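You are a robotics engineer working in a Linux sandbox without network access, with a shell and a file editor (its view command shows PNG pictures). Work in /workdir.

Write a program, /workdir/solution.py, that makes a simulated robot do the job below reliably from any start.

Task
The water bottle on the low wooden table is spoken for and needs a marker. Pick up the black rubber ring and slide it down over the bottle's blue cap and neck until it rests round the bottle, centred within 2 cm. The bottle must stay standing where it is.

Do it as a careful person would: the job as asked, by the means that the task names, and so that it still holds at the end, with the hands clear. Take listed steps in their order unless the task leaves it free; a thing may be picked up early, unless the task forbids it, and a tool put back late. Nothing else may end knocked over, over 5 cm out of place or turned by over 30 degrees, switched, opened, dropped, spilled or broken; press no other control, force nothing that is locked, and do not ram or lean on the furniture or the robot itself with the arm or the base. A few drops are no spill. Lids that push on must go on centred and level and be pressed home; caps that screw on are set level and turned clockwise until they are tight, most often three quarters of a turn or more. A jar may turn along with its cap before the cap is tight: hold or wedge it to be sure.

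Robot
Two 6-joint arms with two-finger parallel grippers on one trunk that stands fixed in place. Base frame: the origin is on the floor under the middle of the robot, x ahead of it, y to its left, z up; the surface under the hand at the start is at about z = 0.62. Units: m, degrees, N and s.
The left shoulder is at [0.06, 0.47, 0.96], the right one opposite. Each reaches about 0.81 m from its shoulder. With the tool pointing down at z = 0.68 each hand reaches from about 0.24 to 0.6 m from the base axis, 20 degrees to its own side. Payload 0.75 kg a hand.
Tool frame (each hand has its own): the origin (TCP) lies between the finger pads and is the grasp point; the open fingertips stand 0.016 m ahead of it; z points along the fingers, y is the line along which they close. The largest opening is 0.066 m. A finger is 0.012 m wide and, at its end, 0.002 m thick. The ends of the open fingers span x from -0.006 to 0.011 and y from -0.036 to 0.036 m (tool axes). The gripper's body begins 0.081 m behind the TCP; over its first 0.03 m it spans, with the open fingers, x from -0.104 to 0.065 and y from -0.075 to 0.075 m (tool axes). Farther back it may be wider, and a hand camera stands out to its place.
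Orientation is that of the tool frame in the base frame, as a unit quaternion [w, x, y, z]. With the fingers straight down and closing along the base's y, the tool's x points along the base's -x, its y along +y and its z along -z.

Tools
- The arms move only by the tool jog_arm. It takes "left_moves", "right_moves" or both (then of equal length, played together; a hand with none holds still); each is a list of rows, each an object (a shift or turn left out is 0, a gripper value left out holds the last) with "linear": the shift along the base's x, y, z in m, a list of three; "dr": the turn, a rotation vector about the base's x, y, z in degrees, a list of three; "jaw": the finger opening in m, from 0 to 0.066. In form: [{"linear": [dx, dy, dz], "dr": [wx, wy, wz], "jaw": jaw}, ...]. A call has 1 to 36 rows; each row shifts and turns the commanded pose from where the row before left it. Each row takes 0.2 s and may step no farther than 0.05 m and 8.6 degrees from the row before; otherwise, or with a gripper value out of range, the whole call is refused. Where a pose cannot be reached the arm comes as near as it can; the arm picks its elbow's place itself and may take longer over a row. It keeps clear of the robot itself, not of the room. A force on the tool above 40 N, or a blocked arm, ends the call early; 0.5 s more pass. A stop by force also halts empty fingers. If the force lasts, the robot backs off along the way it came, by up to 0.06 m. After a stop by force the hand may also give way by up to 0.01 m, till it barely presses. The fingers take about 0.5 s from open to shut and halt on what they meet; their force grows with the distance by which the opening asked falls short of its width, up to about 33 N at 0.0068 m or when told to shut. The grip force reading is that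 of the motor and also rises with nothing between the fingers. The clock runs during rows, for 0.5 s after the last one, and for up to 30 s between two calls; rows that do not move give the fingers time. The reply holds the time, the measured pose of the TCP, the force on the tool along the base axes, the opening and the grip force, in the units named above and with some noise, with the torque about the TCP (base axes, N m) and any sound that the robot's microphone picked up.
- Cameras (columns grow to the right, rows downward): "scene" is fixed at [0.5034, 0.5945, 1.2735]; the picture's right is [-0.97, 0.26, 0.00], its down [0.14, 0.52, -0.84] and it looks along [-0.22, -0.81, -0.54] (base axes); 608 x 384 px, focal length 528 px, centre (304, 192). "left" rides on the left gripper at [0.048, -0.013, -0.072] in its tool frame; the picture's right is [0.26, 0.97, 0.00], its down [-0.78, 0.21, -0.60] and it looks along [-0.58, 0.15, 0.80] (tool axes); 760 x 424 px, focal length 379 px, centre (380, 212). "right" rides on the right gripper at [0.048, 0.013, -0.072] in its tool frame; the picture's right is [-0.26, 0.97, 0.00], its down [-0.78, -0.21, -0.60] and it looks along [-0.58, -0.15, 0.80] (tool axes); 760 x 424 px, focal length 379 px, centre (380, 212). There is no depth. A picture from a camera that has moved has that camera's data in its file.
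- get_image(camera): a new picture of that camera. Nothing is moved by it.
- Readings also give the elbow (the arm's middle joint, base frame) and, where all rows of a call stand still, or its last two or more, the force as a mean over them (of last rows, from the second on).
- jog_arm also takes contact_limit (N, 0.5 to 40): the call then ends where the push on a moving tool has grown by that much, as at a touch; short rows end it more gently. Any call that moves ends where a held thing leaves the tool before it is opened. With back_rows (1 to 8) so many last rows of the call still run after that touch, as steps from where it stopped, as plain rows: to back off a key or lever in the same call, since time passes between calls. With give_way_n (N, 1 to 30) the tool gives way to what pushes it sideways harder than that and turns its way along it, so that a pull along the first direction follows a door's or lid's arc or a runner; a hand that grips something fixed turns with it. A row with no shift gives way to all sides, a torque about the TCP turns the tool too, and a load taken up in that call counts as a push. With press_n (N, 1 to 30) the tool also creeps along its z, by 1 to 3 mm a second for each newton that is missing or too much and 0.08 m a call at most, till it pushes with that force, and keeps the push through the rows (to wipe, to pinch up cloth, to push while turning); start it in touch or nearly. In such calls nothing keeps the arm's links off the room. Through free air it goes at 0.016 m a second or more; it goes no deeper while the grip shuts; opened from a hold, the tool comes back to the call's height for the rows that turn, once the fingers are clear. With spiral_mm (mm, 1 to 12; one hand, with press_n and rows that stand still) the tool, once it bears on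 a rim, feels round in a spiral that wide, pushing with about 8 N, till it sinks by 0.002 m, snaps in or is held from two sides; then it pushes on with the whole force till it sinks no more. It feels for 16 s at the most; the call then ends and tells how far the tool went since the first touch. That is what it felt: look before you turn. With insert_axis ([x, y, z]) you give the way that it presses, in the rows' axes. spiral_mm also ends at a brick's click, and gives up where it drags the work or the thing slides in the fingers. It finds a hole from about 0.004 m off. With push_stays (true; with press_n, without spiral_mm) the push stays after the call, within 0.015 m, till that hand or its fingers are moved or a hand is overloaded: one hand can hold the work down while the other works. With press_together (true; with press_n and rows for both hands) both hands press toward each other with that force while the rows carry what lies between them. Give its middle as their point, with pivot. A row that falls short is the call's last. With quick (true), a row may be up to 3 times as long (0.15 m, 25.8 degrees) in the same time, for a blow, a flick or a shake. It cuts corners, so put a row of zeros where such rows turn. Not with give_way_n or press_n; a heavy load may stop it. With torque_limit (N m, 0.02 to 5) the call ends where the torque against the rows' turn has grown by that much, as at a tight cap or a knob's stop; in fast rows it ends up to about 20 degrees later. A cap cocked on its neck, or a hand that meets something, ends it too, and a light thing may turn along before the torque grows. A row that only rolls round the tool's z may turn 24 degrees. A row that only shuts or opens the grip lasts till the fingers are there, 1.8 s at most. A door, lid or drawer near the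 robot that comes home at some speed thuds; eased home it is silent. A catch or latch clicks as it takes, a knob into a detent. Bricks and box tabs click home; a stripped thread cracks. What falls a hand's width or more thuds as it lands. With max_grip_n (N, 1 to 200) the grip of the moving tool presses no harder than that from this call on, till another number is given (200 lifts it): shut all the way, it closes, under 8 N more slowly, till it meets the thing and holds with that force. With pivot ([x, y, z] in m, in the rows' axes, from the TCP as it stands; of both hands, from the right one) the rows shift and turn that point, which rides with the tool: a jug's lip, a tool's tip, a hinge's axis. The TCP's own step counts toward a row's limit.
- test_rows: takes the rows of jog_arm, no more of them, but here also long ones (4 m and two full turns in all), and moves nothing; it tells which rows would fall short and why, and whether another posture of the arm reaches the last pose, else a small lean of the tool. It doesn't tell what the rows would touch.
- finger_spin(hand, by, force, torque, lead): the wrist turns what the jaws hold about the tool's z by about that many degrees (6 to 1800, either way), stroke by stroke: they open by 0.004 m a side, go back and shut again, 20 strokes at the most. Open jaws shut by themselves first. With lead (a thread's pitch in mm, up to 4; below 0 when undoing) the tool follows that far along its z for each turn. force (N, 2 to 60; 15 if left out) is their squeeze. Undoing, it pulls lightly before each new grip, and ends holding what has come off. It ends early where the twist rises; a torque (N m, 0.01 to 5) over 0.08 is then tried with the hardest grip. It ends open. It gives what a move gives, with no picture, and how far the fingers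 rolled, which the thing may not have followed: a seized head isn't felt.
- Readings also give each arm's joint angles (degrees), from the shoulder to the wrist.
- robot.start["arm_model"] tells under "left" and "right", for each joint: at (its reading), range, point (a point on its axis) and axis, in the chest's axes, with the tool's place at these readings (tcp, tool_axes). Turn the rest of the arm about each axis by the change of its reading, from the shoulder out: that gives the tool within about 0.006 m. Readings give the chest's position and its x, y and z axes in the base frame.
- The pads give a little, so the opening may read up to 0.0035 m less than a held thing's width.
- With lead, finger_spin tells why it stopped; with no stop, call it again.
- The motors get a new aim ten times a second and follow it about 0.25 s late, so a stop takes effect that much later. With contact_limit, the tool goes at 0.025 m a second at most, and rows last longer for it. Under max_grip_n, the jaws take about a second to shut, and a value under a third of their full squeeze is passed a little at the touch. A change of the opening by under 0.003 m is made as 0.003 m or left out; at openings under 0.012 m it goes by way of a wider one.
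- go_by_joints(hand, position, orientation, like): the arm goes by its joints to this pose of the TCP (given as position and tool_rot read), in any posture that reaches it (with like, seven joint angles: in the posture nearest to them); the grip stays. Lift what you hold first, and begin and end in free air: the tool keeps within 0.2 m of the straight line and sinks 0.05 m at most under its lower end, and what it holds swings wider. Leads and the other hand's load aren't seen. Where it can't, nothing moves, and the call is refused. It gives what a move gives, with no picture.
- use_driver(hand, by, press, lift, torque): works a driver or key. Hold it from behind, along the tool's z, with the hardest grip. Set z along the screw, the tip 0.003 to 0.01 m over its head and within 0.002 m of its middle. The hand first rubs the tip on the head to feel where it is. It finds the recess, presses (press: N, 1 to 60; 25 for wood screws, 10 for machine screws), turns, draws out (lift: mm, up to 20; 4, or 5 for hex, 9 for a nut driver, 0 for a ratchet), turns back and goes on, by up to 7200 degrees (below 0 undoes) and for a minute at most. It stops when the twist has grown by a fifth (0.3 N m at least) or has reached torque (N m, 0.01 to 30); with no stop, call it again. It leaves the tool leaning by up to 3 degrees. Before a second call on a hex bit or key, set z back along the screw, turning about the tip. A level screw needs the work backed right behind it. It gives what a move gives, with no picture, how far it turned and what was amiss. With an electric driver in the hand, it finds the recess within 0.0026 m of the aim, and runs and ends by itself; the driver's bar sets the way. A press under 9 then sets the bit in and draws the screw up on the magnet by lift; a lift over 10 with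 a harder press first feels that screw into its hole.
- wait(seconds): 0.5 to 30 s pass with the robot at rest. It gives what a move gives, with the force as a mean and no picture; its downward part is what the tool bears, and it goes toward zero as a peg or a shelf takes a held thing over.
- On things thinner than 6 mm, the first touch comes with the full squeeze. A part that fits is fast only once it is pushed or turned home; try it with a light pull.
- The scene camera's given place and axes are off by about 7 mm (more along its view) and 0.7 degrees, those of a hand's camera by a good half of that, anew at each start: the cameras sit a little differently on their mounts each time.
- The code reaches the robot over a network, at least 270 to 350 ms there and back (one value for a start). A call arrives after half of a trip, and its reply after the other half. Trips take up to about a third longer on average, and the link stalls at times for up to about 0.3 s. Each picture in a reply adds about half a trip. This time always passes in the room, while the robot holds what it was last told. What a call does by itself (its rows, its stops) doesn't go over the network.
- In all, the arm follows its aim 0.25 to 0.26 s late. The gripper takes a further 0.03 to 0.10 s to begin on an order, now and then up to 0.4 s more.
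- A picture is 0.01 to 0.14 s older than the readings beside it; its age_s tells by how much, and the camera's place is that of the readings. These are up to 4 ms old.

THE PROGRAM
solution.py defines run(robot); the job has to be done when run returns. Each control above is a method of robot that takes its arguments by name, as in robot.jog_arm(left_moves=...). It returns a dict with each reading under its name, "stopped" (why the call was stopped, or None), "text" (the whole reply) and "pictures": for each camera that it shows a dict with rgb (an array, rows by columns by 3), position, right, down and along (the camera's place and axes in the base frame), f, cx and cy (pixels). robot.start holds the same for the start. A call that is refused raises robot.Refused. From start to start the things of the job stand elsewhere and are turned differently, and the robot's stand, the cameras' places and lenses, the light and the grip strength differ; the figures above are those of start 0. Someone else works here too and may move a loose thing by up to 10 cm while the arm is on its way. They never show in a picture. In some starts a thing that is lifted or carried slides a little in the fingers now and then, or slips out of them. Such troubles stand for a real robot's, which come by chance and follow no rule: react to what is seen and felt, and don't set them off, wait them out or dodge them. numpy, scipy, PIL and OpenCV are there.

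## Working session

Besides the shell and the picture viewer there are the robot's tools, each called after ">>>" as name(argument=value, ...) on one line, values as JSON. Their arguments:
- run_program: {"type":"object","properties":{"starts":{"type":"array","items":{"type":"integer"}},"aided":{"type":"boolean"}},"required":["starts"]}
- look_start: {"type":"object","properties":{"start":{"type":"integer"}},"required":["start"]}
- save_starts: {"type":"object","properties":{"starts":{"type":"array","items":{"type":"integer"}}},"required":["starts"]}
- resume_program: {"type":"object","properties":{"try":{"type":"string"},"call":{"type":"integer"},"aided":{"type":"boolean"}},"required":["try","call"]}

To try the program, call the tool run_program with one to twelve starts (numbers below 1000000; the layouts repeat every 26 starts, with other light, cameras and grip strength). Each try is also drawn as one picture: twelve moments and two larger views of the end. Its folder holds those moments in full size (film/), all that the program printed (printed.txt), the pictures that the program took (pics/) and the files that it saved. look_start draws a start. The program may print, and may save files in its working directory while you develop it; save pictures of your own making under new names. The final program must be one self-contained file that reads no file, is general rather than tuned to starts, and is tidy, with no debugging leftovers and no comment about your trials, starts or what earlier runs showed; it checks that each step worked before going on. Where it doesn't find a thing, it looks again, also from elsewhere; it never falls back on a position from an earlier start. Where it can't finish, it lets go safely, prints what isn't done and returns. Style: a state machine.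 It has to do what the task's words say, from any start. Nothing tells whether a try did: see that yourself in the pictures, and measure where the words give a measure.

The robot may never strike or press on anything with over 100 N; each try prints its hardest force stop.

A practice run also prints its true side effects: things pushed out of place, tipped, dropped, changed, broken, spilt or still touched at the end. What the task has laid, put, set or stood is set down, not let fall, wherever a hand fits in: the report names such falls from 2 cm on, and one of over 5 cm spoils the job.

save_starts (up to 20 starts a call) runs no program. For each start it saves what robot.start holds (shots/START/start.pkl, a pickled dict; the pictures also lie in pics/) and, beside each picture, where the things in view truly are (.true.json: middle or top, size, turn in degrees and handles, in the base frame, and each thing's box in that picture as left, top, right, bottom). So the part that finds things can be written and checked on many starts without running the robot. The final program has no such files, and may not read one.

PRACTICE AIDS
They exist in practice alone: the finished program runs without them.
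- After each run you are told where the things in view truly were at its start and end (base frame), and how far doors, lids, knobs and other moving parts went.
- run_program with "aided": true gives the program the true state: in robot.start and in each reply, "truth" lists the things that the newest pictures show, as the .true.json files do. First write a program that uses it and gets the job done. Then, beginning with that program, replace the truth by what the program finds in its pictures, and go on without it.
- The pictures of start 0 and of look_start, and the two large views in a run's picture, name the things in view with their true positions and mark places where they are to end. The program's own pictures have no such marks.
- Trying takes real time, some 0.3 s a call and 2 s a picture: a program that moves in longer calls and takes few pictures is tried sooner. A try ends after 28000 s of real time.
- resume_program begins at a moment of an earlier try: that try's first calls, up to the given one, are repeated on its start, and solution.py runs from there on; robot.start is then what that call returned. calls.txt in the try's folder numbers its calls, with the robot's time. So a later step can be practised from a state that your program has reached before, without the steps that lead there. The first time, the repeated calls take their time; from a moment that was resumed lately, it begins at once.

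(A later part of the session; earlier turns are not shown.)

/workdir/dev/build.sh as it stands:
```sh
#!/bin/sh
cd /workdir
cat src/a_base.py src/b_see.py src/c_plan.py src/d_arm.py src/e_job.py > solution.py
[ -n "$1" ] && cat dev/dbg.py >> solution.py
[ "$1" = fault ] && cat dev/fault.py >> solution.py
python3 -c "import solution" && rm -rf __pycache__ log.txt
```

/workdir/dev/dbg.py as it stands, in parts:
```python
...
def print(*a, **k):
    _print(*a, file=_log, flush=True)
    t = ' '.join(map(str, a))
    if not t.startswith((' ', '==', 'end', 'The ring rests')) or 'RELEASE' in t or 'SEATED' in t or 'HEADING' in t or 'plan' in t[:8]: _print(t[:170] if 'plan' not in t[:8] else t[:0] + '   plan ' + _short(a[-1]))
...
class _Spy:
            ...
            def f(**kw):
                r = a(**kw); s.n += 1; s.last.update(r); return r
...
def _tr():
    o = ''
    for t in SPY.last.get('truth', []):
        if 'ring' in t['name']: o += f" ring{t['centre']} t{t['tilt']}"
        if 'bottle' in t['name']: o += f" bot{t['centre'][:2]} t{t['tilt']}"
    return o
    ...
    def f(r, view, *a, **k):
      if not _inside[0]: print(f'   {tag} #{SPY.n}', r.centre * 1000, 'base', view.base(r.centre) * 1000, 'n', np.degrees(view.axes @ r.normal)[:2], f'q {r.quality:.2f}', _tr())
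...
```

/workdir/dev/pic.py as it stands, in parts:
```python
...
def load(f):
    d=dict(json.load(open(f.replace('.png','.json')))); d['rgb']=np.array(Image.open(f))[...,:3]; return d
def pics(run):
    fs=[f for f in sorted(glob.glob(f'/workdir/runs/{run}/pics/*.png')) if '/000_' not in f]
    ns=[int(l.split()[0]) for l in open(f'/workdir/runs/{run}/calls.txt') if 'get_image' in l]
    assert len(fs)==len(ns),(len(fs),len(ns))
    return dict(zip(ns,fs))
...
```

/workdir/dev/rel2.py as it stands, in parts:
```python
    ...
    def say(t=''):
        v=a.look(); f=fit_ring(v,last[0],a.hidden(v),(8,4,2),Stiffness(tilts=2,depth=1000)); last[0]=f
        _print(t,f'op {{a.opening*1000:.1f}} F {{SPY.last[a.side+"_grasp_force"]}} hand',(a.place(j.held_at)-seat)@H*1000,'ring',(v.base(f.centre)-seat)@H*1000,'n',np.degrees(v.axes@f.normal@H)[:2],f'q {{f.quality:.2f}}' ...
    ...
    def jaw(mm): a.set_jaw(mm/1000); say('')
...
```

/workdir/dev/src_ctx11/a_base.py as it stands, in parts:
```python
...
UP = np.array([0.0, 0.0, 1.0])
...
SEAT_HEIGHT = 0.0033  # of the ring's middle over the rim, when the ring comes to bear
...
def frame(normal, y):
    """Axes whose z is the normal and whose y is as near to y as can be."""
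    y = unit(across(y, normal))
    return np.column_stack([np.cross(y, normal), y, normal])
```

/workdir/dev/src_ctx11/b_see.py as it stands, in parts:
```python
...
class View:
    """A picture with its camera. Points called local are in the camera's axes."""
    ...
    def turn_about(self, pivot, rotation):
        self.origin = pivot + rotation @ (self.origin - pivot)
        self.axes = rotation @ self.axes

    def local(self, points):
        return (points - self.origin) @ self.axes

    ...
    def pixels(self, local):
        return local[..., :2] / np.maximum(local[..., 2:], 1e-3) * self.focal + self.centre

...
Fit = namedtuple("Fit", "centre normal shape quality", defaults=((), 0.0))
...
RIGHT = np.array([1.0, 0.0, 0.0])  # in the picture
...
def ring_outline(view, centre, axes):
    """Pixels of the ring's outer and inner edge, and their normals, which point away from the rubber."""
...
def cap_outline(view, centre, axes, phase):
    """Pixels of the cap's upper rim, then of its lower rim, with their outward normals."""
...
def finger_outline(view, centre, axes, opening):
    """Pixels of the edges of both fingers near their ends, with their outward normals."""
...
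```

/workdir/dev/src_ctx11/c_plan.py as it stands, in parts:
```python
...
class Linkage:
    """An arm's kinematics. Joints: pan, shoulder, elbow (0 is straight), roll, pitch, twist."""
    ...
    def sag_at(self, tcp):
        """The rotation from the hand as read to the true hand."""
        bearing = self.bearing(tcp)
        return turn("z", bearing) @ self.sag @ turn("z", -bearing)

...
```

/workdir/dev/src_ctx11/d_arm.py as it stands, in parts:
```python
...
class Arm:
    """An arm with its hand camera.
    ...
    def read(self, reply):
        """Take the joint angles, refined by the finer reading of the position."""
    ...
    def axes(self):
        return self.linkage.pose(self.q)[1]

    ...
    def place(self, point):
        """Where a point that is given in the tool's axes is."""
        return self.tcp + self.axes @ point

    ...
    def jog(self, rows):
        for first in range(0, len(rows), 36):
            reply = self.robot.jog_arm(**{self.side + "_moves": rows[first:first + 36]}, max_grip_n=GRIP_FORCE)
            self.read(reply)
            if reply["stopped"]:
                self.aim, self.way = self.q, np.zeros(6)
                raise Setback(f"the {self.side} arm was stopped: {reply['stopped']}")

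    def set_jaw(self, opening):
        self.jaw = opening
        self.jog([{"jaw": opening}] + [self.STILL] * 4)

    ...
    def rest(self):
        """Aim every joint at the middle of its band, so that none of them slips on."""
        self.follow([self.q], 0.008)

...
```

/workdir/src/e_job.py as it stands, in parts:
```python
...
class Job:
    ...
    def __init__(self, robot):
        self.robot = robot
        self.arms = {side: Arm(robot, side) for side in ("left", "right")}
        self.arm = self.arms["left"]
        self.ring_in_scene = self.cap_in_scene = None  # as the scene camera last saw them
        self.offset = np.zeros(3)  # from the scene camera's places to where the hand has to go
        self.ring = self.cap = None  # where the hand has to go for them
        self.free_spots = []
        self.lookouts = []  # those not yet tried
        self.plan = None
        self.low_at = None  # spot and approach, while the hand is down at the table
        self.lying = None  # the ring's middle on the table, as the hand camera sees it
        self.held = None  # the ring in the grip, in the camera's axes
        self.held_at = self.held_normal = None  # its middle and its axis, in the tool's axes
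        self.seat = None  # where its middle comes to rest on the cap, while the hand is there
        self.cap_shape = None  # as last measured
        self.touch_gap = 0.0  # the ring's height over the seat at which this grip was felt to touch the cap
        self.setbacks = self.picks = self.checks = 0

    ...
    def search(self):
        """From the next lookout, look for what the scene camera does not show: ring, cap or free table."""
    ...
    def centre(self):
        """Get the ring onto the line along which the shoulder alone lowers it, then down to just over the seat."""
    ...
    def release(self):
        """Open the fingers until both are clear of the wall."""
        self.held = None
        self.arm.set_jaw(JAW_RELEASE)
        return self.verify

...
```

View /workdir/dev/m.png

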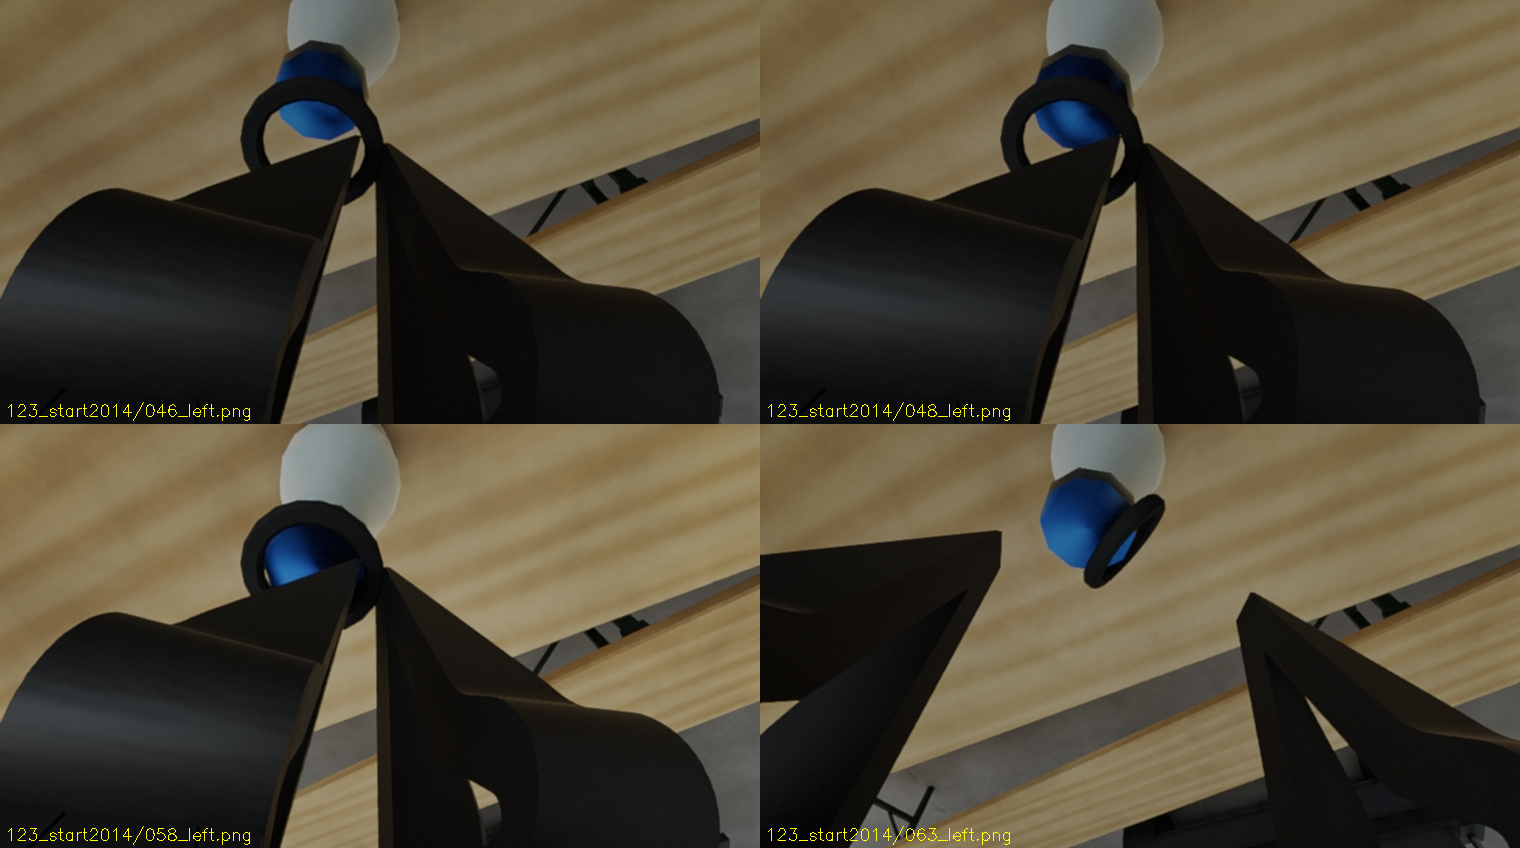

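```bash
cd /workdir && cat dev/rel2.py; sed -n 55,66p runs/123_start2014/calls.txt | cut -c1-200; head -5 runs/123_start2014/calls.txt | cut -c1-200; ls runs | sed 's/_start.*//' | sort -n | uniq | tail -30 | tr '\n' ' '; ls dev
```

```text
import sys,glob,base64,subprocess
subprocess.run('sh dev/build.sh dev; rm -f log.txt',shell=True)
blobs={f:base64.b64encode(open(f,'rb').read()).decode() for f in sys.argv[2:]}
open('solution.py','a').write(f'''
import base64
BLOBS={blobs!r}
def run(robot):
    global GRIP_FORCE
    def dist(b):
        d=pickle.loads(base64.b64decode(b)); s=d['_arm']['side']; L=Linkage.__new__(Linkage); vars(L).update(d['_link'])
        return np.linalg.norm(L.pose(d['_arm']['q'])[0]-robot.start[s+'_position'])
    k=min(BLOBS,key=lambda k:dist(BLOBS[k])); j=restore(robot,base64.b64decode(BLOBS[k])); a=j.arm
    def say(t=''):
        v=a.look(); f=fit_ring(v,last[0],a.hidden(v),(8,4,2),Stiffness(tilts=2,depth=1000)); last[0]=f
        _print(t,f'op {{a.opening*1000:.1f}} F {{SPY.last[a.side+"_grasp_force"]}} hand',(a.place(j.held_at)-seat)@H*1000,'ring',(v.base(f.centre)-seat)@H*1000,'n',np.degrees(v.axes@f.normal@H)[:2],f'q {{f.quality:.2f}}',_tr()[:32])
    last=[j.held]; H=attitude(j.plan.put.yaw,0)*[1,1,-1]
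    def jaw(mm): a.set_jaw(mm/1000); say('')
    def down(d):
        z=a.place(j.held_at)[2]-d
        for _ in range(4):
            if a.place(j.held_at)[2]>z+0.0005: a.nudge(j.held_at,np.append(seat[:2],z),gain=0)
    seat=j.seat.copy()
'''+''.join('    '+l+'\n' for l in open(sys.argv[1]).read().split('\n'))+'''
    _print('END',_tr())
''')
55 101.8 s jog_arm
56 102.1 s get_image
57 104.2 s jog_arm
58 111.7 s jog_arm
59 112.0 s get_image
60 114.2 s jog_arm
61 117.2 s jog_arm
62 117.5 s get_image
63 119.7 s jog_arm
64 122.6 s jog_arm
65 122.9 s get_image
66 125.1 s jog_arm
1 1.1 s get_image
2 9.6 s jog_arm
3 12.2 s jog_arm
4 16.3 s jog_arm
5 16.6 s get_image
094 095 096 097 098 099 100 101 102 103 104 105 106 107 108 109 110 111 112 113 114 115 116 117 118 119 120 121 122 123 build.sh
cl.py
creep.py
crop.py
dbg.py
dbg_squash.py
e1.py
e10.py
e11.py
e12.py
e13.py
e14.py
e15.py
e2.py
e3.py
e4.py
e5.py
e6.py
e7.py
e8.py
e9.py
fault.py
fault2.py
kick.py
last.pkl
lg.sh
lib0.py
m.png
m.py
m1.png
m4.png
mont.py
pic.py
push.py
reach.py
rel.py
rel2.py
scene0.png
scene1.png
scene2.png
sil.py
solution_048.py
src_ctx10
src_ctx11
src_ctx2
src_ctx3
src_ctx4
src_ctx5
src_ctx6
src_ctx7
src_ctx8
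src_ctx9
states.txt
summ.py
t.py
t109.py
t6.py
t_left.py
tcap.py
tell.py
tfind2.py
tfind3.py
tfing.py
tfit.py
tgrip.py
tkick.py
tlast.py
tlast2.py
tlast3.py
tlast4.py
tlook.py
tnear.py
tpark.py
tplan.py
tring.py
tsee.py
tsq.py
tstart.py
ttip.py
ttips.py
ttips2.py
ttips3.py
twash.py
twash.txt
twash2.py
twash3.py
tyaw.py
tz.py
v1.txt
v2.txt
v3.txt
v4.txt
v5.txt
vis0.py
wall.py
wl.sh
z.png
z.py
zz.py
```

```bash
cd /workdir && tail -n 20 dev/v*.txt; cat > dev/v6.txt <<'E'
say('start')
jaw(12)
jaw(16)
E
python3 dev/rel2.py dev/v6.txt runs/123_start2014/state_48.pkl runs/123_start2019/state_131.pkl runs/123_start2029/state_74.pkl runs/123_start2024/state_69.pkl && python3 -c "import solution" && echo ok
```

```text
==> dev/v1.txt <==
global RELEASE_GAP, RELEASE_PLAY
RELEASE_GAP, RELEASE_PLAY = 0.0015, 0.0006
for g,asd in ((0.013,0.016),(0.010,0.022),(0.008,0.030),(0.013,0.016),(0.010,-0.02),(0.006,0.008),(0.006,0.005),(0.013,0.016)):
    if a.place(j.held_at)[2]<seat[2]+0.005: a.rise(j.held_at,seat[2]+0.005)
    try:
        j.seat=seat.copy(); j.sight_cap(g,asd,a.axes,0.006); _print(g,asd,(j.seat-seat)@H*1000,SPY.n)
    except Setback as e: _print(g,asd,e)
j.seat=seat+H@[0,-0.0007*(1),0]
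j.centre(); a.rest(); say('there')
jaw(16)

==> dev/v2.txt <==
say('')
jaw(31.2); jaw(34.4); jaw(37.6)

==> dev/v3.txt <==
jaw(29.6); jaw(32.7); jaw(50)

==> dev/v4.txt <==
pass

==> dev/v5.txt <==
a.set_jaw(0.0373); _print(_tr())
ok
```

>>> resume_program(try="123_start2014", call=48, aided=true)

```text
start 2014: the program ran to its end; ended at 89 s after 5 calls; force stops 0; side effects: none; picture: runs/124_start2014/film.png
truly, at the start (base frame, m): rubber sealing ring middle [0.4, 0.089, 0.623], turned 18.0 degrees; water bottle middle [0.324, 0.18, 0.733], turned 28.0 degrees; copper washer middle [0.462, -0.2, 0.622], turned 90.0 degrees
truly, at the end (base frame, m): rubber sealing ring middle [0.331, 0.185, 0.846], turned -34.0 degrees; water bottle middle [0.324, 0.18, 0.733], turned 28.0 degrees
start op 6.2 F 8.1 hand [0.19 0.11 1.3 ] ring [0.26 0.15 1.16] n [-1.1   0.34] q 0.71  ring[0.324, 0.18, 0.85] t2 bot[
 op 12.5 F 0.1 hand [-0.3   0.81  1.93] ring [1.24 2.69 1.36] n [-4.92 10.06] q 0.24  ring[0.332, 0.186, 0.844] t43 b
 op 16.4 F 0.2 hand [-0.43 -0.44  2.23] ring [1.33 2.96 2.24] n [-5.38 -0.89] q 0.29  ring[0.332, 0.185, 0.846] t31 b
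END  ring[0.332, 0.185, 0.846] t31 bot[0.324, 0.18] t0
```

>>> resume_program(try="123_start2019", call=131, aided=true)

```text
start 2019: the program ran to its end; ended at 234 s after 5 calls; force stops 0; side effects: none; picture: runs/125_start2019/film.png
truly, at the start (base frame, m): rubber sealing ring middle [0.402, -0.145, 0.623], turned 146.0 degrees; water bottle middle [0.505, 0.045, 0.733], turned 62.0 degrees; copper washer middle [0.504, -0.25, 0.622], turned 90.0 degrees
truly, at the end (base frame, m): rubber sealing ring middle [0.503, 0.048, 0.846], turned -141.0 degrees; water bottle middle [0.505, 0.045, 0.733], turned 62.0 degrees; copper washer middle [0.504, -0.25, 0.622], turned 90.0 degrees
start op 5.9 F 6.9 hand [0.26 0.12 3.32] ring [0.11 0.04 3.2 ] n [-1.19  0.75] q 0.80  ring[0.505, 0.046, 0.852] t2 bo
 op 12.1 F 0.0 hand [0.31 0.86 3.26] ring [ 1.75  0.49 -0.23] n [ 11.06 -13.44] q 0.33  ring[0.503, 0.048, 0.847] t28 b
 op 16.0 F 0.0 hand [0.37 0.77 3.27] ring [ 1.39  0.23 -2.3 ] n [ 8.44 -3.5 ] q 0.39  ring[0.503, 0.048, 0.846] t27 b
END  ring[0.503, 0.048, 0.846] t27 bot[0.505, 0.045] t0
```

>>> resume_program(try="123_start2029", call=74, aided=true)

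```text
start 2029: the program ran to its end; ended at 117 s after 5 calls; force stops 0; side effects: none; picture: runs/126_start2029/film.png
truly, at the start (base frame, m): rubber sealing ring middle [0.355, -0.058, 0.623], turned 73.0 degrees; water bottle middle [0.524, 0.057, 0.733], turned 72.0 degrees
truly, at the end (base frame, m): rubber sealing ring middle [0.524, 0.059, 0.848], turned 76.0 degrees; water bottle middle [0.524, 0.057, 0.733], turned 72.0 degrees
start op 4.9 F 7.4 hand [-0.13  0.4   1.94] ring [-0.22  0.4   2.  ] n [-0.47  0.86] q 0.85  ring[0.524, 0.057, 0.851] t2 bo
 op 12.2 F 0.0 hand [0.04 0.72 1.72] ring [ 0.84  1.23 -1.43] n [10.97  8.97] q 0.79  ring[0.524, 0.059, 0.848] t14 b
 op 16.0 F 0.1 hand [0.78 0.42 1.58] ring [ 0.37  1.15 -1.65] n [10.97  8.59] q 0.73  ring[0.524, 0.059, 0.848] t14 b
END  ring[0.524, 0.059, 0.848] t14 bot[0.524, 0.057] t0
```

```bash
cd /workdir && cat dev/pic.py dev/tlast4.py | head -80; cat runs/123_start2014/pics/058_left.json
```

```text
import json,glob
import numpy as np
from PIL import Image
def load(f):
    d=dict(json.load(open(f.replace('.png','.json')))); d['rgb']=np.array(Image.open(f))[...,:3]; return d
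def pics(run):
    fs=[f for f in sorted(glob.glob(f'/workdir/runs/{run}/pics/*.png')) if '/000_' not in f]
    ns=[int(l.split()[0]) for l in open(f'/workdir/runs/{run}/calls.txt') if 'get_image' in l]
    assert len(fs)==len(ns),(len(fs),len(ns))
    return dict(zip(ns,fs))
if __name__=='__main__':
    import sys; P=pics(sys.argv[1]); print(' '.join(P[int(n)] for n in sys.argv[2:]))
import sys,re,glob,pickle; sys.path.insert(0,'/workdir/dev'); 
exec(''.join(open(f'/workdir/src/{n}.py').read() for n in 'a_base b_see c_plan d_arm'.split()))
from pic import *
np.set_printoptions(precision=2,suppress=True,linewidth=200,floatmode='fixed',sign=' ')
V=lambda s: np.array(s.split(),float)
def one(f):
    run=f.split('/')[1]; n=int(re.search(r'state_(\d+)',f)[1]); P=pics(run)
    d=pickle.load(open(f,'rb')); a=Arm.__new__(Arm); vars(a).update(d['_arm']); a.linkage=Linkage.__new__(Linkage); vars(a.linkage).update(d['_link'])
    tcp0,ax0=a.linkage.pose_as_read(a.q); v0=View(load(P[n])); tl=v0.local(tcp0); al=v0.axes.T@ax0
    L=open(f'runs/{run}/log.txt').read(); out=run
    for m in re.finditer(r'CAP .* sh (\S+) .*\n   sighted \[(.*?)\]\n== centre.*?\n(?:   mv.*\n)*== seat_ring.*\n(?:   mv.*\n)*   ring #(\d+) \[(.*?)\]',L):
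        v=View(load(P[int(m[3])])); tcp=v.base(tl); v.turn_about(tcp,a.linkage.sag_at(tcp)); axes=v.axes@al
        held=Fit(*d['held']); y=al[:,1]; rim=V(m[2])/1000-SEAT_HEIGHT*UP
        hidden=hidden_pixels(v,held,v.local(tcp+axes@a.tips),al,a.opening)
        cap=fit_cap(v,Fit(v.local(rim),v.axes.T@UP,np.array([float(m[1])])),y,hidden,Stiffness(tilts=1e5,shape=100,height=1e4,bias=30))
        yh=unit(axes[:,1]*LEVEL); H=np.column_stack([np.cross(yh,UP),yh,UP])
        if cap.quality>0: out+=f'\n     shift {((v.base(cap.centre)-rim)@H*1000)[:2]} q{cap.quality:.2f}  ringshift {((V(m[4])/1000-held.centre)@v.axes.T@H*1000)[:2]}'
    return out
from multiprocessing import Pool
with Pool(6) as p:
    for o in p.map(one,sys.argv[1:]):
        if o.count('\n')>1: print(o)
{"position": [0.2943, 0.2091, 0.937], "right": [0.5441, 0.8373, 0.0538], "down": [0.677, -0.4759, 0.5614], "along": [0.4956, -0.2691, -0.8258], "f": 379.1, "cx": 380.0, "cy": 212.0, "age_s": 0.094}
```

```bash
cd /workdir && cat > dev/ov.py <<'E'
import sys,re,glob,pickle; sys.path.insert(0,'/workdir/dev'); 
exec(''.join(open(f'/workdir/src/{n}.py').read() for n in 'a_base b_see c_plan d_arm'.split()))
from pic import *
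np.set_printoptions(precision=2,suppress=True,linewidth=200,floatmode='fixed',sign=' ')
def get(f):
    run=f.split('/')[1]; n=int(re.search(r'state_(\d+)',f)[1]); P=pics(run)
    d=pickle.load(open(f,'rb')); a=Arm.__new__(Arm); vars(a).update(d['_arm']); a.linkage=Linkage.__new__(Linkage); vars(a.linkage).update(d['_link'])
    v=View(load(P[n])); v.turn_about(a.tcp,a.linkage.sag_at(a.tcp))
    return run,n,P,d,a,v
def one(f):
    run,n,P,d,a,v=get(f)
    held=Fit(*d['held']); rim=d['seat']-SEAT_HEIGHT*UP
    c=v.pixels(held.centre).astype(int); K=4; R=95
    im=np.clip(255*(np.pad(v.rgb,((R,R),(R,R),(0,0)))[c[1]:c[1]+2*R,c[0]:c[0]+2*R]/255)**0.55,0,255).astype(np.uint8)
    im=cv2.resize(im,None,fx=K,fy=K,interpolation=cv2.INTER_CUBIC)
    def dots(ps,col):
        for p in ps: cv2.circle(im,tuple(np.round((p-c+R+0.5)*K-0.5).astype(int)),1,col,-1)
    dots(cap_outline(v,v.local(rim),frame(v.axes.T@UP,RIGHT),*d['cap_shape'])[0],(255,255,0))
    dots(ring_outline(v,held.centre,frame(held.normal,RIGHT))[0],(255,0,0))
    dots(finger_outline(v,v.local(a.place(a.tips)),v.axes.T@a.axes,a.opening)[0],(0,255,0))
    cv2.putText(im,run,(5,20),0,0.6,(255,255,255),1)
    return im
if __name__=='__main__':
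    ims=[one(f) for f in sys.argv[1:]]
    while len(ims)%2: ims.append(ims[0]*0)
    Image.fromarray(np.vstack([np.hstack(ims[i:i+2]) for i in range(0,len(ims),2)])).save('/workdir/dev/m.png')
E
python3 dev/ov.py runs/123_start2014/state_48.pkl runs/123_start2019/state_131.pkl runs/123_start2029/state_74.pkl runs/123_start2025/state_48.pkl
```

```text
(no output)
```

View /workdir/dev/m.png

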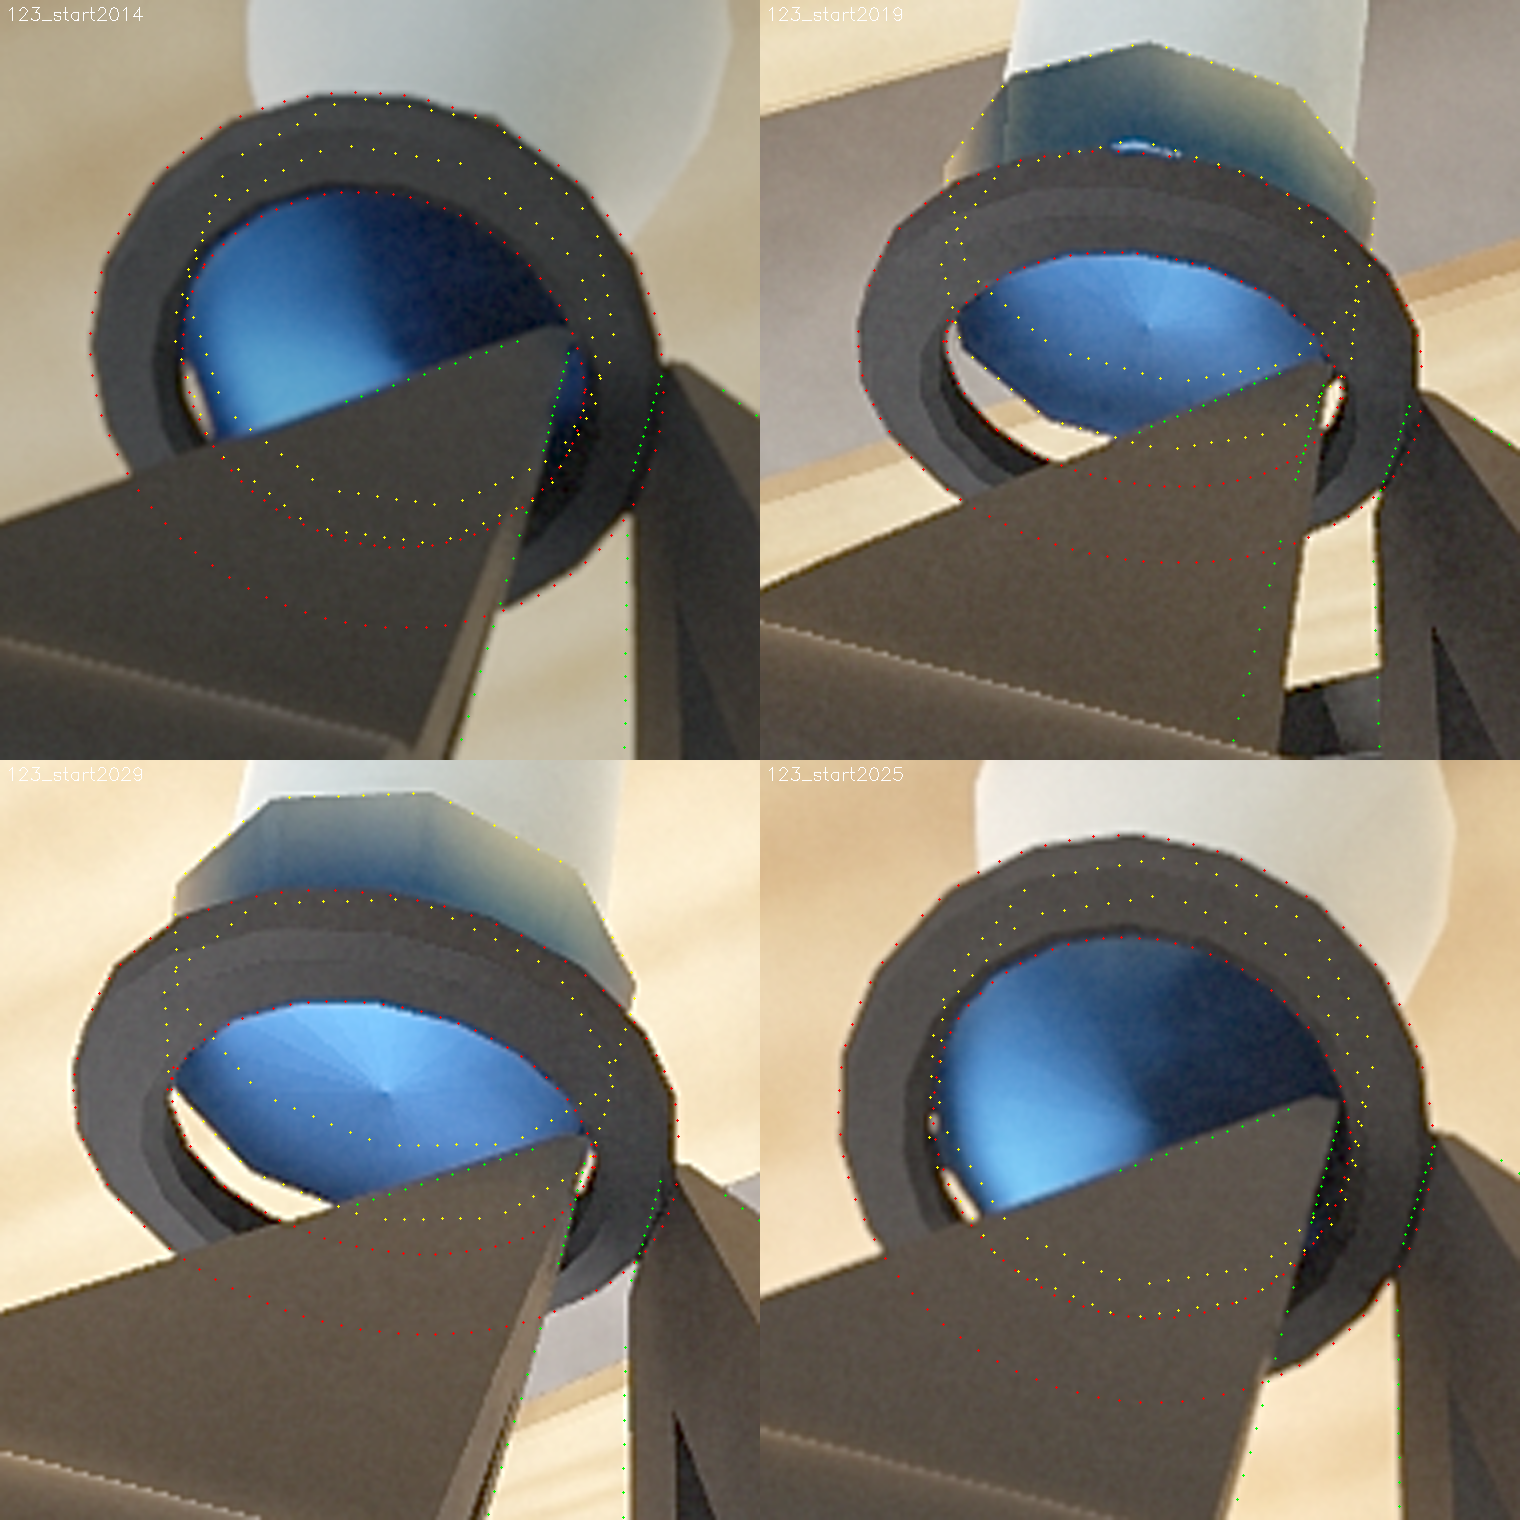

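```bash
cd /workdir && cat > dev/rs.py <<'E'
import sys,re,glob
rows=[]
for r in sys.argv[1:]:
  for f in sorted(glob.glob(f'runs/{r}_*/log.txt')):
    L=open(f).read()
    for m in re.finditer(r'RELEASE miss \[(.*?)\] checks (\d+) protr (\S+) op (\S+) # (\d+)\n== release.*? ring\[(.*?)\] t(\d+) bot\[(.*?)\] t(\d+)\n.*?ring\[(.*?)\] t(\d+) bot\[(.*?)\] t(\d+)',L):
        pl=re.findall(r"side='(\w+)', pick=Approach\(cost=.*?tilt=np.float64\((.*?)\)",L[:m.start()])[-1]
        s=re.search(r'SEATED \[(.*?)\] q (\S+) +ring\[(.*?)\] t(\d+)',L[m.end():])
        miss=list(map(float,m[1].split()))
        rows.append((miss[2],f"{f.split('/')[1]} #{m[5]} {pl[0][0]} tilt {pl[1]:>5} gap {miss[2]:.1f} off {(miss[0]**2+miss[1]**2)**.5:.2f} protr {m[3]} op {m[4]} z {m[6].split(',')[2]} t{m[7]} -> t{m[11]} b{m[13]} -> t{s[4] if s else '?'} {s[1] if s else ''}"))
for g,r in sorted(rows): print(r)
E
python3 dev/rs.py 122 123
```

```text
123_start2014 #48 l tilt  -2.5 gap 1.3 off 0.22 protr 2.1 op 0.0062 z  0.85 t2 -> t55 b1 -> t67 -43.79  26.07  93.26
123_start2013 #71 l tilt   7.5 gap 1.4 off 0.35 protr 1.0 op 0.0062 z  0.851 t3 -> t1 b0 -> t1 -0.19 -0.7  -0.05
123_start2025 #48 l tilt  -5.0 gap 1.5 off 0.21 protr 1.9 op 0.0062 z  0.85 t3 -> t2 b0 -> t2 -0.1  -0.41 -0.5 
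123_start2026 #99 l tilt   0.0 gap 1.9 off 0.09 protr 2.1 op 0.0062 z  0.85 t3 -> t2 b0 -> t2 -0.71 -0.47 -0.39
123_start2029 #74 l tilt  22.5 gap 1.9 off 0.42 protr 1.2 op 0.0049 z  0.851 t2 -> t14 b0 -> t14 0.59 1.04 1.62
123_start2017 #105 l tilt  12.5 gap 2.1 off 0.28 protr 1.9 op 0.0062 z  0.851 t1 -> t1 b0 -> t1 0.16 0.54 0.08
123_start2023 #93 r tilt -22.5 gap 2.2 off 0.41 protr 0.9 op 0.0057 z  0.85 t2 -> t5 b0 -> t5 -1.11 -1.11 -1.09
123_start2022 #47 l tilt  10.0 gap 2.6 off 0.32 protr 2.1 op 0.006 z  0.851 t2 -> t1 b0 -> t1  0.02 -0.34 -0.54
123_start2024 #69 l tilt  22.5 gap 2.9 off 0.36 protr 2.4 op 0.0059 z  0.853 t1 -> t8 b0 -> t8 -0.02 -0.53  2.11
123_start2019 #131 l tilt  20.0 gap 3.3 off 0.28 protr 1.9 op 0.0059 z  0.852 t2 -> t27 b0 -> t27 3.36 0.88 2.65
123_start2028 #100 l tilt  25.0 gap 3.3 off 0.17 protr 1.9 op 0.0059 z  0.853 t1 -> t1 b0 -> t1 -0.12  0.03  0.23
```

```bash
cd /workdir && grep -H -E "RELEASE|SEATED|plan (l|r)" runs/122_*/printed.txt | sed 's/runs.//; s/.printed.txt//; s/ bot.*//' | cut -c1-170; cat dev/kick.py | head -30; for r in $(seq 94 121); do echo $r $(ls -d runs/$(printf %03d $r)_* | wc -l); done | tr '\n' ';'
```

```text
122_start2002:   plan left c5.9 yaw -27 tilt 22.5 spot None
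122_start2002:   RELEASE miss [0.43 0.27 2.86] checks 7 # 244
122_start2002:   SEATED [-0.31  0.43  0.31] q 0.78  ring[0.513, 0.015, 0.849] t2
122_start2005:   plan right c24.2 yaw 143 tilt 40.0 spot None
122_start2005:   plan right c24.2 yaw 143 tilt 40.0 spot None
122_start2005:   plan right c24.2 yaw 143 tilt 40.0 spot None
122_start2005:   plan right c24.2 yaw 143 tilt 40.0 spot None
122_start2005:   plan right c24.2 yaw 143 tilt 40.0 spot None
122_start2005:   plan right c9.9 yaw 38 tilt -7.5 spot [ 0.33 -0.05  0.62]
122_start2005:   plan right c7.3 yaw 124 tilt 20.0 spot [ 0.33 -0.01  0.62]
122_start2005:   plan left c0.0 yaw -14 tilt 0.0 spot None
122_start2005:   plan left c0.8 yaw -45 tilt 10.0 spot None
122_start2005:   RELEASE miss [-0.19  0.03  3.1 ] checks 2 # 187
122_start2005:   SEATED [-0.16  0.07  0.73] q 0.96  ring[0.446, 0.127, 0.849] t1
122_start2012:   plan right c12.9 yaw -78 tilt -37.5 spot None
122_start2012:   RELEASE miss [ 0.03 -0.43  3.02] checks 4 # 161
122_start2012:   SEATED [-0.52  0.27 -0.44] q 0.97  ring[0.497, 0.063, 0.849] t4
122_start2013:   plan left c0.4 yaw -45 tilt 7.5 spot None
122_start2013:   RELEASE miss [-0.4   0.33  0.97] checks 4 # 109
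122_start2013:   SEATED [1.17 0.57 1.07] q 0.82  ring[0.418, 0.411, 0.849] t14
122_start2014:   plan left c0.0 yaw -19 tilt -2.5 spot None
122_start2015:   plan right c0.0 yaw 39 tilt 0.0 spot None
122_start2015:   RELEASE miss [-0.09  0.21  1.31] checks 2 # 65
122_start2015:   SEATED [-0.61  0.03 -0.38] q 0.60  ring[0.333, -0.001, 0.849] t1
122_start2016:   plan left c2.7 yaw -64 tilt 15.0 spot None
122_start2016:   RELEASE miss [-0.07  0.2   2.97] checks 2 # 56
122_start2016:   SEATED [0.38 0.18 0.56] q 0.93  ring[0.496, 0.101, 0.849] t1
122_start2017:   plan right c8.8 yaw 28 tilt 25.0 spot [0.41 0.01 0.62]
122_start2017:   plan left c0.1 yaw -27 tilt 2.5 spot None
122_start2017:   RELEASE miss [0.21 0.05 2.69] checks 1 # 95
122_start2017:   SEATED [-0.97 -0.06 -0.03] q 0.96  ring[0.394, 0.292, 0.849] t3
122_start2018:   plan right c5.7 yaw 41 tilt 7.5 spot [ 0.33 -0.01  0.62]
122_start2018:   plan left c0.6 yaw -31 tilt 7.5 spot None
122_start2018:   RELEASE miss [-0.16  0.17  2.91] checks 4 # 174
122_start2018:   SEATED [ 0.21 -0.06  0.14] q 0.96  ring[0.457, 0.088, 0.849] t1
122_start2019:   plan right c7.8 yaw 45 tilt 0.0 spot [ 0.31 -0.03  0.62]
122_start2019:   plan left c3.7 yaw -79 tilt 20.0 spot None
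122_start2019:   RELEASE miss [-0.33 -0.05  2.87] checks 2 # 108
122_start2019:   SEATED [ 2.18 -0.08  0.27] q 0.71  ring[0.503, 0.047, 0.849] t15
122_start2020:   plan left c1.7 yaw -39 tilt 15.0 spot None
122_start2020:   RELEASE miss [-0.24 -0.18  3.21] checks 3 # 80
122_start2020:   SEATED [ 0.05 -0.4   0.49] q 0.91  ring[0.557, 0.182, 0.849] t0
122_start2021:   plan right c5.5 yaw 21 tilt 25.0 spot None
122_start2021:   RELEASE miss [-0.24  0.29  1.87] checks 2 # 70
122_start2021:   SEATED [-0.29  0.44 -0.96] q 0.66  ring[0.343, 0.125, 0.849] t4

PATTERNS = [(29.6,32.7,35.8,38.9),(29.6,32.7,38.9),(29.6,38.9),(38.9,),(29.6,32.7,37.0),(50,),(30.5,33.6,36.7),(29.6,32.7,50)]
def _trials(s):
    a = s.arm; out = open('kick.txt', 'w')
    for rep in range(8):
        for k, p in enumerate(PATTERNS):
            before = s.held; z0 = a.place(TIP); sq = []
            for mm in p:
                a.set_jaw(max(mm / 1000, max(a.jaw, a.opening) + JAW_STEP)); sq.append((round(a.opening * 1000, 1), a.squeeze))
            if a.jaw < JAW_OPEN: a.set_jaw(JAW_OPEN)
            s.held = None
            old = s.lying
            s.measure_lying_ring(a.place(s.held_at), 0.06)
            d = (a.in_tool(s.lying) - s.held_at) @ attitude(0, s.plan.pick.tilt).T * 1000
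            h = (a.place(TIP) - z0) @ attitude(s.plan.pick.yaw, 0) * 1000
            _print(k, *np.round(d, 2), *np.round(h, 2), '#', sq, file=out, flush=True)
            if abs(d[0]) > 1.5 or np.linalg.norm((s.lying - a.place(a.tips + grasp_point(s.plan.pick.tilt)))[:2]) > 0.003:
                a.move(TIP, a.place(TIP) + 0.02 * UP, a.axes, step=0.01); s.measure_lying_ring(s.lying, 0.02); s.close_in()
            s.grip()
    a.set_jaw(JAW_OPEN); s.held = None; s.go_up()
Job.lift = _trials
Job.recover = lambda s: None
94 1;95 1;96 1;97 1;98 1;99 1;100 6;101 6;102 12;103 2;104 12;105 1;106 1;107 1;108 1;109 1;110 1;111 1;112 1;113 1;114 1;115 1;116 1;117 1;118 1;119 1;120 1;121 1;
```

```bash
cd /workdir && cat > dev/v6.txt <<'E'
global RELEASE_GAP, RELEASE_PLAY
say('start')
RELEASE_GAP, RELEASE_PLAY = 0.0024, 0.0005
j.centre(); a.rest(); say('there')
jaw(16)
E
python3 dev/rel2.py dev/v6.txt runs/123_start2014/state_48.pkl runs/123_start2019/state_131.pkl runs/123_start2029/state_74.pkl runs/123_start2024/state_69.pkl && python3 -c "import solution" && echo ok
```

```text
ok
```

>>> resume_program(try="123_start2014", call=48, aided=true)

```text
start 2014: the program ran to its end; ended at 135 s after 41 calls; force stops 0; side effects: none; picture: runs/127_start2014/film.png
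truly, at the start (base frame, m): rubber sealing ring middle [0.4, 0.089, 0.623], turned 18.0 degrees; water bottle middle [0.324, 0.18, 0.733], turned 28.0 degrees; copper washer middle [0.462, -0.2, 0.622], turned 90.0 degrees
truly, at the end (base frame, m): rubber sealing ring middle [0.324, 0.18, 0.849], turned -10.0 degrees; water bottle middle [0.324, 0.18, 0.733], turned 28.0 degrees
start op 6.2 F 8.2 hand [0.19 0.11 1.3 ] ring [0.12 0.2  1.21] n [-1.11  0.34] q 0.70  ring[0.324, 0.18, 0.85] t2 bot[
there op 6.2 F 7.9 hand [ 0.58 -0.24  2.16] ring [ 0.44 -0.04  2.22] n [-0.82  0.36] q 0.70  ring[0.324, 0.18, 0.851] t2 bot
 op 16.4 F 0.0 hand [ 0.58 -0.24  2.16] ring [ 0.66 -0.22  0.64] n [ 0.73 -1.53] q 0.79  ring[0.324, 0.18, 0.849] t2 bot
END  ring[0.324, 0.18, 0.849] t2 bot[0.324, 0.18] t0
```

>>> resume_program(try="123_start2019", call=131, aided=true)

```text
start 2019: the program ran to its end; ended at 242 s after 11 calls; force stops 0; side effects: none; picture: runs/128_start2019/film.png
truly, at the start (base frame, m): rubber sealing ring middle [0.402, -0.145, 0.623], turned 146.0 degrees; water bottle middle [0.505, 0.045, 0.733], turned 62.0 degrees; copper washer middle [0.504, -0.25, 0.622], turned 90.0 degrees
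truly, at the end (base frame, m): rubber sealing ring middle [0.505, 0.045, 0.849], turned -139.0 degrees; water bottle middle [0.505, 0.045, 0.733], turned 62.0 degrees; copper washer middle [0.504, -0.25, 0.622], turned 90.0 degrees
start op 5.9 F 7.3 hand [0.26 0.12 3.32] ring [0.14 0.15 3.48] n [-1.32  0.88] q 0.79  ring[0.505, 0.046, 0.852] t2 bo
there op 5.9 F 7.6 hand [-0.3  -0.02  2.87] ring [-0.59  0.21  3.04] n [-1.2   0.61] q 0.82  ring[0.505, 0.045, 0.852] t2 bo
 op 16.0 F 0.1 hand [-0.3  -0.02  2.77] ring [-0.72  0.09  0.39] n [-1.75  0.06] q 0.81  ring[0.505, 0.045, 0.849] t2 bo
END  ring[0.505, 0.045, 0.849] t2 bot[0.505, 0.045] t0
```

```bash
cd /workdir && cat > dev/v6.txt <<'E'
def q(t): _print(t,(a.place(j.held_at)-seat)@H*1000, a.q-q0, SPY.last[a.side+'_ft_force'], SPY.last[a.side+'_ft_torque'], SPY.last['clock'], _tr())
q0=a.q.copy()
for _ in range(5):
    a.read(SPY.wait(seconds=0.5)); q('wait')
for _ in range(5):
    a.jog([a.STILL]); q('still')
for _ in range(3):
    a.jog([a.STILL]*5); q('still5')
a.set_jaw(0.016); q('jaw')
E
python3 dev/rel2.py dev/v6.txt runs/123_start2014/state_48.pkl runs/123_start2019/state_131.pkl runs/123_start2029/state_74.pkl runs/123_start2024/state_69.pkl && python3 -c "import solution" && echo ok
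```

```text
ok
```

>>> resume_program(try="123_start2014", call=48, aided=true)

```text
start 2014: the program ran to its end; ended at 103 s after 14 calls; force stops 0; side effects: left bottle is still touched; picture: runs/129_start2014/film.png
truly, at the start (base frame, m): rubber sealing ring middle [0.4, 0.089, 0.623], turned 18.0 degrees; water bottle middle [0.324, 0.18, 0.733], turned 28.0 degrees; copper washer middle [0.462, -0.2, 0.622], turned 90.0 degrees
truly, at the end (base frame, m): rubber sealing ring middle [0.324, 0.18, 0.849], turned -9.0 degrees; water bottle middle [0.324, 0.18, 0.734], turned 28.0 degrees
wait [0.33 0.1  1.2 ] [-0.    0.    0.02 -0.    0.01  0.  ] [-2.3, 3.2, -1.6] [-0.29, -0.25, -0.03] 84.4  ring[0.324, 0.18, 0.85] t2 bot[0.324, 0.18] t0
wait [0.33 0.1  1.2 ] [-0.    0.    0.02 -0.    0.01  0.  ] [-1.6, 2.3, -2.3] [-0.29, -0.25, -0.01] 85.8  ring[0.324, 0.18, 0.85] t2 bot[0.324, 0.18] t0
wait [0.43 0.16 1.21] [ 0.01  0.03 -0.02  0.    0.08  0.  ] [-2.4, 2.2, -2.5] [-0.3, -0.23, 0.0] 87.1  ring[0.324, 0.18, 0.85] t2 bot[0.324, 0.18] t0
wait [0.64 0.08 1.21] [-0.    0.01  0.01 -0.    0.1   0.  ] [-2.6, 2.4, -3.3] [-0.23, -0.28, -0.05] 88.4  ring[0.324, 0.18, 0.85] t2 bot[0.324, 0.18] t0
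wait [0.64 0.08 1.21] [-0.    0.01  0.01 -0.    0.1   0.  ] [-2.4, 2.6, -2.3] [-0.22, -0.22, -0.02] 89.7  ring[0.324, 0.18, 0.85] t2 bot[0.324, 0.18] t0
still [0.64 0.08 1.21] [-0.    0.01  0.01 -0.    0.1   0.  ] [-1.6, 2.7, -1.8] [-0.26, -0.23, -0.03] 90.8  ring[0.324, 0.18, 0.85] t2 bot[0.324, 0.18] t0
still [0.64 0.08 1.21] [-0.    0.01  0.01 -0.    0.1   0.  ] [-2.6, 1.8, -1.8] [-0.27, -0.27, -0.04] 91.8  ring[0.324, 0.18, 0.85] t2 bot[0.324, 0.18] t0
still [0.64 0.08 1.21] [-0.    0.01  0.01 -0.    0.1   0.  ] [-1.9, 2.7, -2.5] [-0.25, -0.28, -0.05] 92.8  ring[0.324, 0.18, 0.85] t2 bot[0.324, 0.18] t0
still [0.64 0.08 1.21] [-0.    0.01  0.01 -0.    0.1   0.  ] [-2.1, 3.1, -3.1] [-0.27, -0.26, 0.0] 93.9  ring[0.324, 0.18, 0.85] t2 bot[0.324, 0.18] t0
still [0.64 0.08 1.21] [-0.    0.01  0.01 -0.    0.1   0.  ] [-2.4, 2.4, -1.8] [-0.25, -0.28, -0.01] 94.9  ring[0.324, 0.18, 0.85] t2 bot[0.324, 0.18] t0
still5 [0.64 0.08 1.21] [-0.    0.01  0.01 -0.    0.1   0.  ] [-1.6, 3.0, -2.5] [-0.22, -0.23, 0.0] 96.8  ring[0.324, 0.18, 0.85] t2 bot[0.324, 0.18] t0
still5 [0.64 0.08 1.21] [-0.    0.01  0.01 -0.    0.1   0.  ] [-1.8, 3.0, -2.3] [-0.24, -0.28, -0.03] 98.6  ring[0.324, 0.18, 0.85] t2 bot[0.324, 0.18] t0
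still5 [0.64 0.08 1.21] [-0.    0.01  0.01 -0.    0.1   0.  ] [-2.0, 3.3, -2.3] [-0.26, -0.24, -0.04] 100.4  ring[0.324, 0.18, 0.85] t2 bot[0.324, 0.18] t0
jaw [-0.01 -0.33  1.13] [-0.01  0.01  0.02 -0.11 -0.09  0.  ] [8.3, -10.1, 2.5] [0.32, 0.23, -0.01] 102.5  ring[0.324, 0.18, 0.849] t1 bot[0.324, 0.18] t0
END  ring[0.324, 0.18, 0.849] t1 bot[0.324, 0.18] t0
```

>>> resume_program(try="123_start2019", call=131, aided=true)

```text
start 2019: the program ran to its end; ended at 249 s after 14 calls; force stops 0; side effects: none; picture: runs/130_start2019/film.png
truly, at the start (base frame, m): rubber sealing ring middle [0.402, -0.145, 0.623], turned 146.0 degrees; water bottle middle [0.505, 0.045, 0.733], turned 62.0 degrees; copper washer middle [0.504, -0.25, 0.622], turned 90.0 degrees
truly, at the end (base frame, m): rubber sealing ring middle [0.503, 0.048, 0.847], turned -141.0 degrees; water bottle middle [0.505, 0.045, 0.733], turned 62.0 degrees; copper washer middle [0.504, -0.25, 0.622], turned 90.0 degrees
wait [ 0.2  -0.1   3.12] [-0.02  0.03 -0.01 -0.   -0.02  0.  ] [-3.1, 2.4, -1.8] [-0.02, -0.14, -0.03] 229.4  ring[0.505, 0.046, 0.852] t2 bot[0.505, 0.045] t0
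wait [ 0.2  -0.1   3.12] [-0.02  0.03 -0.01 -0.   -0.02  0.  ] [-2.6, 2.1, -1.3] [0.02, -0.1, -0.04] 230.8  ring[0.505, 0.046, 0.852] t2 bot[0.505, 0.045] t0
wait [ 0.2  -0.1   3.12] [-0.02  0.03 -0.01 -0.   -0.02  0.  ] [-3.3, 2.3, -2.3] [0.0, -0.13, -0.03] 232.2  ring[0.505, 0.046, 0.852] t2 bot[0.505, 0.045] t0
wait [ 0.2  -0.1   3.12] [-0.02  0.03 -0.01 -0.   -0.02  0.  ] [-4.5, 1.8, -2.4] [-0.01, -0.17, -0.02] 233.6  ring[0.505, 0.046, 0.852] t2 bot[0.505, 0.045] t0
wait [ 0.2  -0.1   3.12] [-0.02  0.03 -0.01 -0.   -0.02  0.  ] [-1.2, 1.9, -1.8] [-0.03, -0.12, 0.03] 235.0  ring[0.505, 0.046, 0.852] t2 bot[0.505, 0.045] t0
still [ 0.2  -0.1   3.12] [-0.02  0.03 -0.01 -0.   -0.02  0.  ] [-3.0, 3.0, -1.1] [0.0, -0.14, -0.03] 236.1  ring[0.505, 0.046, 0.852] t2 bot[0.505, 0.045] t0
still [ 0.2  -0.1   3.12] [-0.02  0.03 -0.01 -0.   -0.02  0.  ] [-2.3, 2.3, -1.7] [-0.01, -0.17, -0.02] 237.2  ring[0.505, 0.046, 0.852] t2 bot[0.505, 0.045] t0
still [ 0.2  -0.1   3.12] [-0.02  0.03 -0.01 -0.   -0.02  0.  ] [-3.2, 1.3, -3.2] [-0.04, -0.13, -0.02] 238.3  ring[0.505, 0.046, 0.852] t2 bot[0.505, 0.045] t0
still [ 0.2  -0.1   3.12] [-0.02  0.03 -0.01 -0.   -0.02  0.  ] [-3.0, 2.6, -1.5] [-0.04, -0.11, -0.05] 239.4  ring[0.505, 0.046, 0.852] t2 bot[0.505, 0.045] t0
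still [ 0.2  -0.1   3.12] [-0.02  0.03 -0.01 -0.   -0.02  0.  ] [-2.4, 1.6, -2.2] [0.01, -0.11, 0.02] 240.5  ring[0.505, 0.046, 0.852] t2 bot[0.505, 0.045] t0
still5 [ 0.2  -0.1   3.22] [-0.02  0.02 -0.01 -0.   -0.01  0.  ] [-2.9, 3.0, -2.2] [-0.01, -0.14, -0.02] 242.4  ring[0.505, 0.046, 0.852] t2 bot[0.505, 0.045] t0
still5 [ 0.2  -0.1   3.22] [-0.02  0.02 -0.01 -0.   -0.01  0.  ] [-3.0, 1.7, -2.2] [-0.02, -0.14, -0.03] 244.3  ring[0.505, 0.046, 0.852] t2 bot[0.505, 0.045] t0
still5 [ 0.2  -0.1   3.22] [-0.02  0.02 -0.01 -0.   -0.01  0.  ] [-3.0, 2.3, -2.2] [0.01, -0.14, -0.02] 246.2  ring[0.505, 0.046, 0.852] t2 bot[0.505, 0.045] t0
jaw [0.35 1.36 3.45] [ 0.   -0.03  0.01  0.4   0.02 -0.1 ] [8.4, -7.0, 0.1] [0.03, 0.15, 0.0] 248.4  ring[0.503, 0.048, 0.847] t27 bot[0.505, 0.045] t0
END  ring[0.503, 0.048, 0.847] t27 bot[0.505, 0.045] t0
```

```bash
cd /workdir && cat > dev/v6.txt <<'E'
def q(t): _print(t,(a.place(j.held_at)-seat)@H*1000, a.q-q0, SPY.last[a.side+'_ft_force'], SPY.last[a.side+'_ft_torque'], a.opening, SPY.last['clock'], _tr())
q0=a.q.copy(); _print(q0, a.aim-q0)
a.jog([a.STILL]); q('still')
a.jog([{'jaw':0.016,'linear':[0,0,0.00002]}]+[a.STILL]*3); q('jaw')
_print(SPY.last['text'][:900].split('truth')[0])
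for _ in range(2):
    a.jog([a.STILL]); q('still')
for o in (0.020,0.016,0.020,0.012,0.016):
    a.set_jaw(o); q('jaw')
E
python3 dev/rel2.py dev/v6.txt runs/123_start2014/state_48.pkl runs/123_start2019/state_131.pkl runs/123_start2029/state_74.pkl runs/123_start2024/state_69.pkl && python3 -c "import solution" && echo ok
```

```text
ok
```

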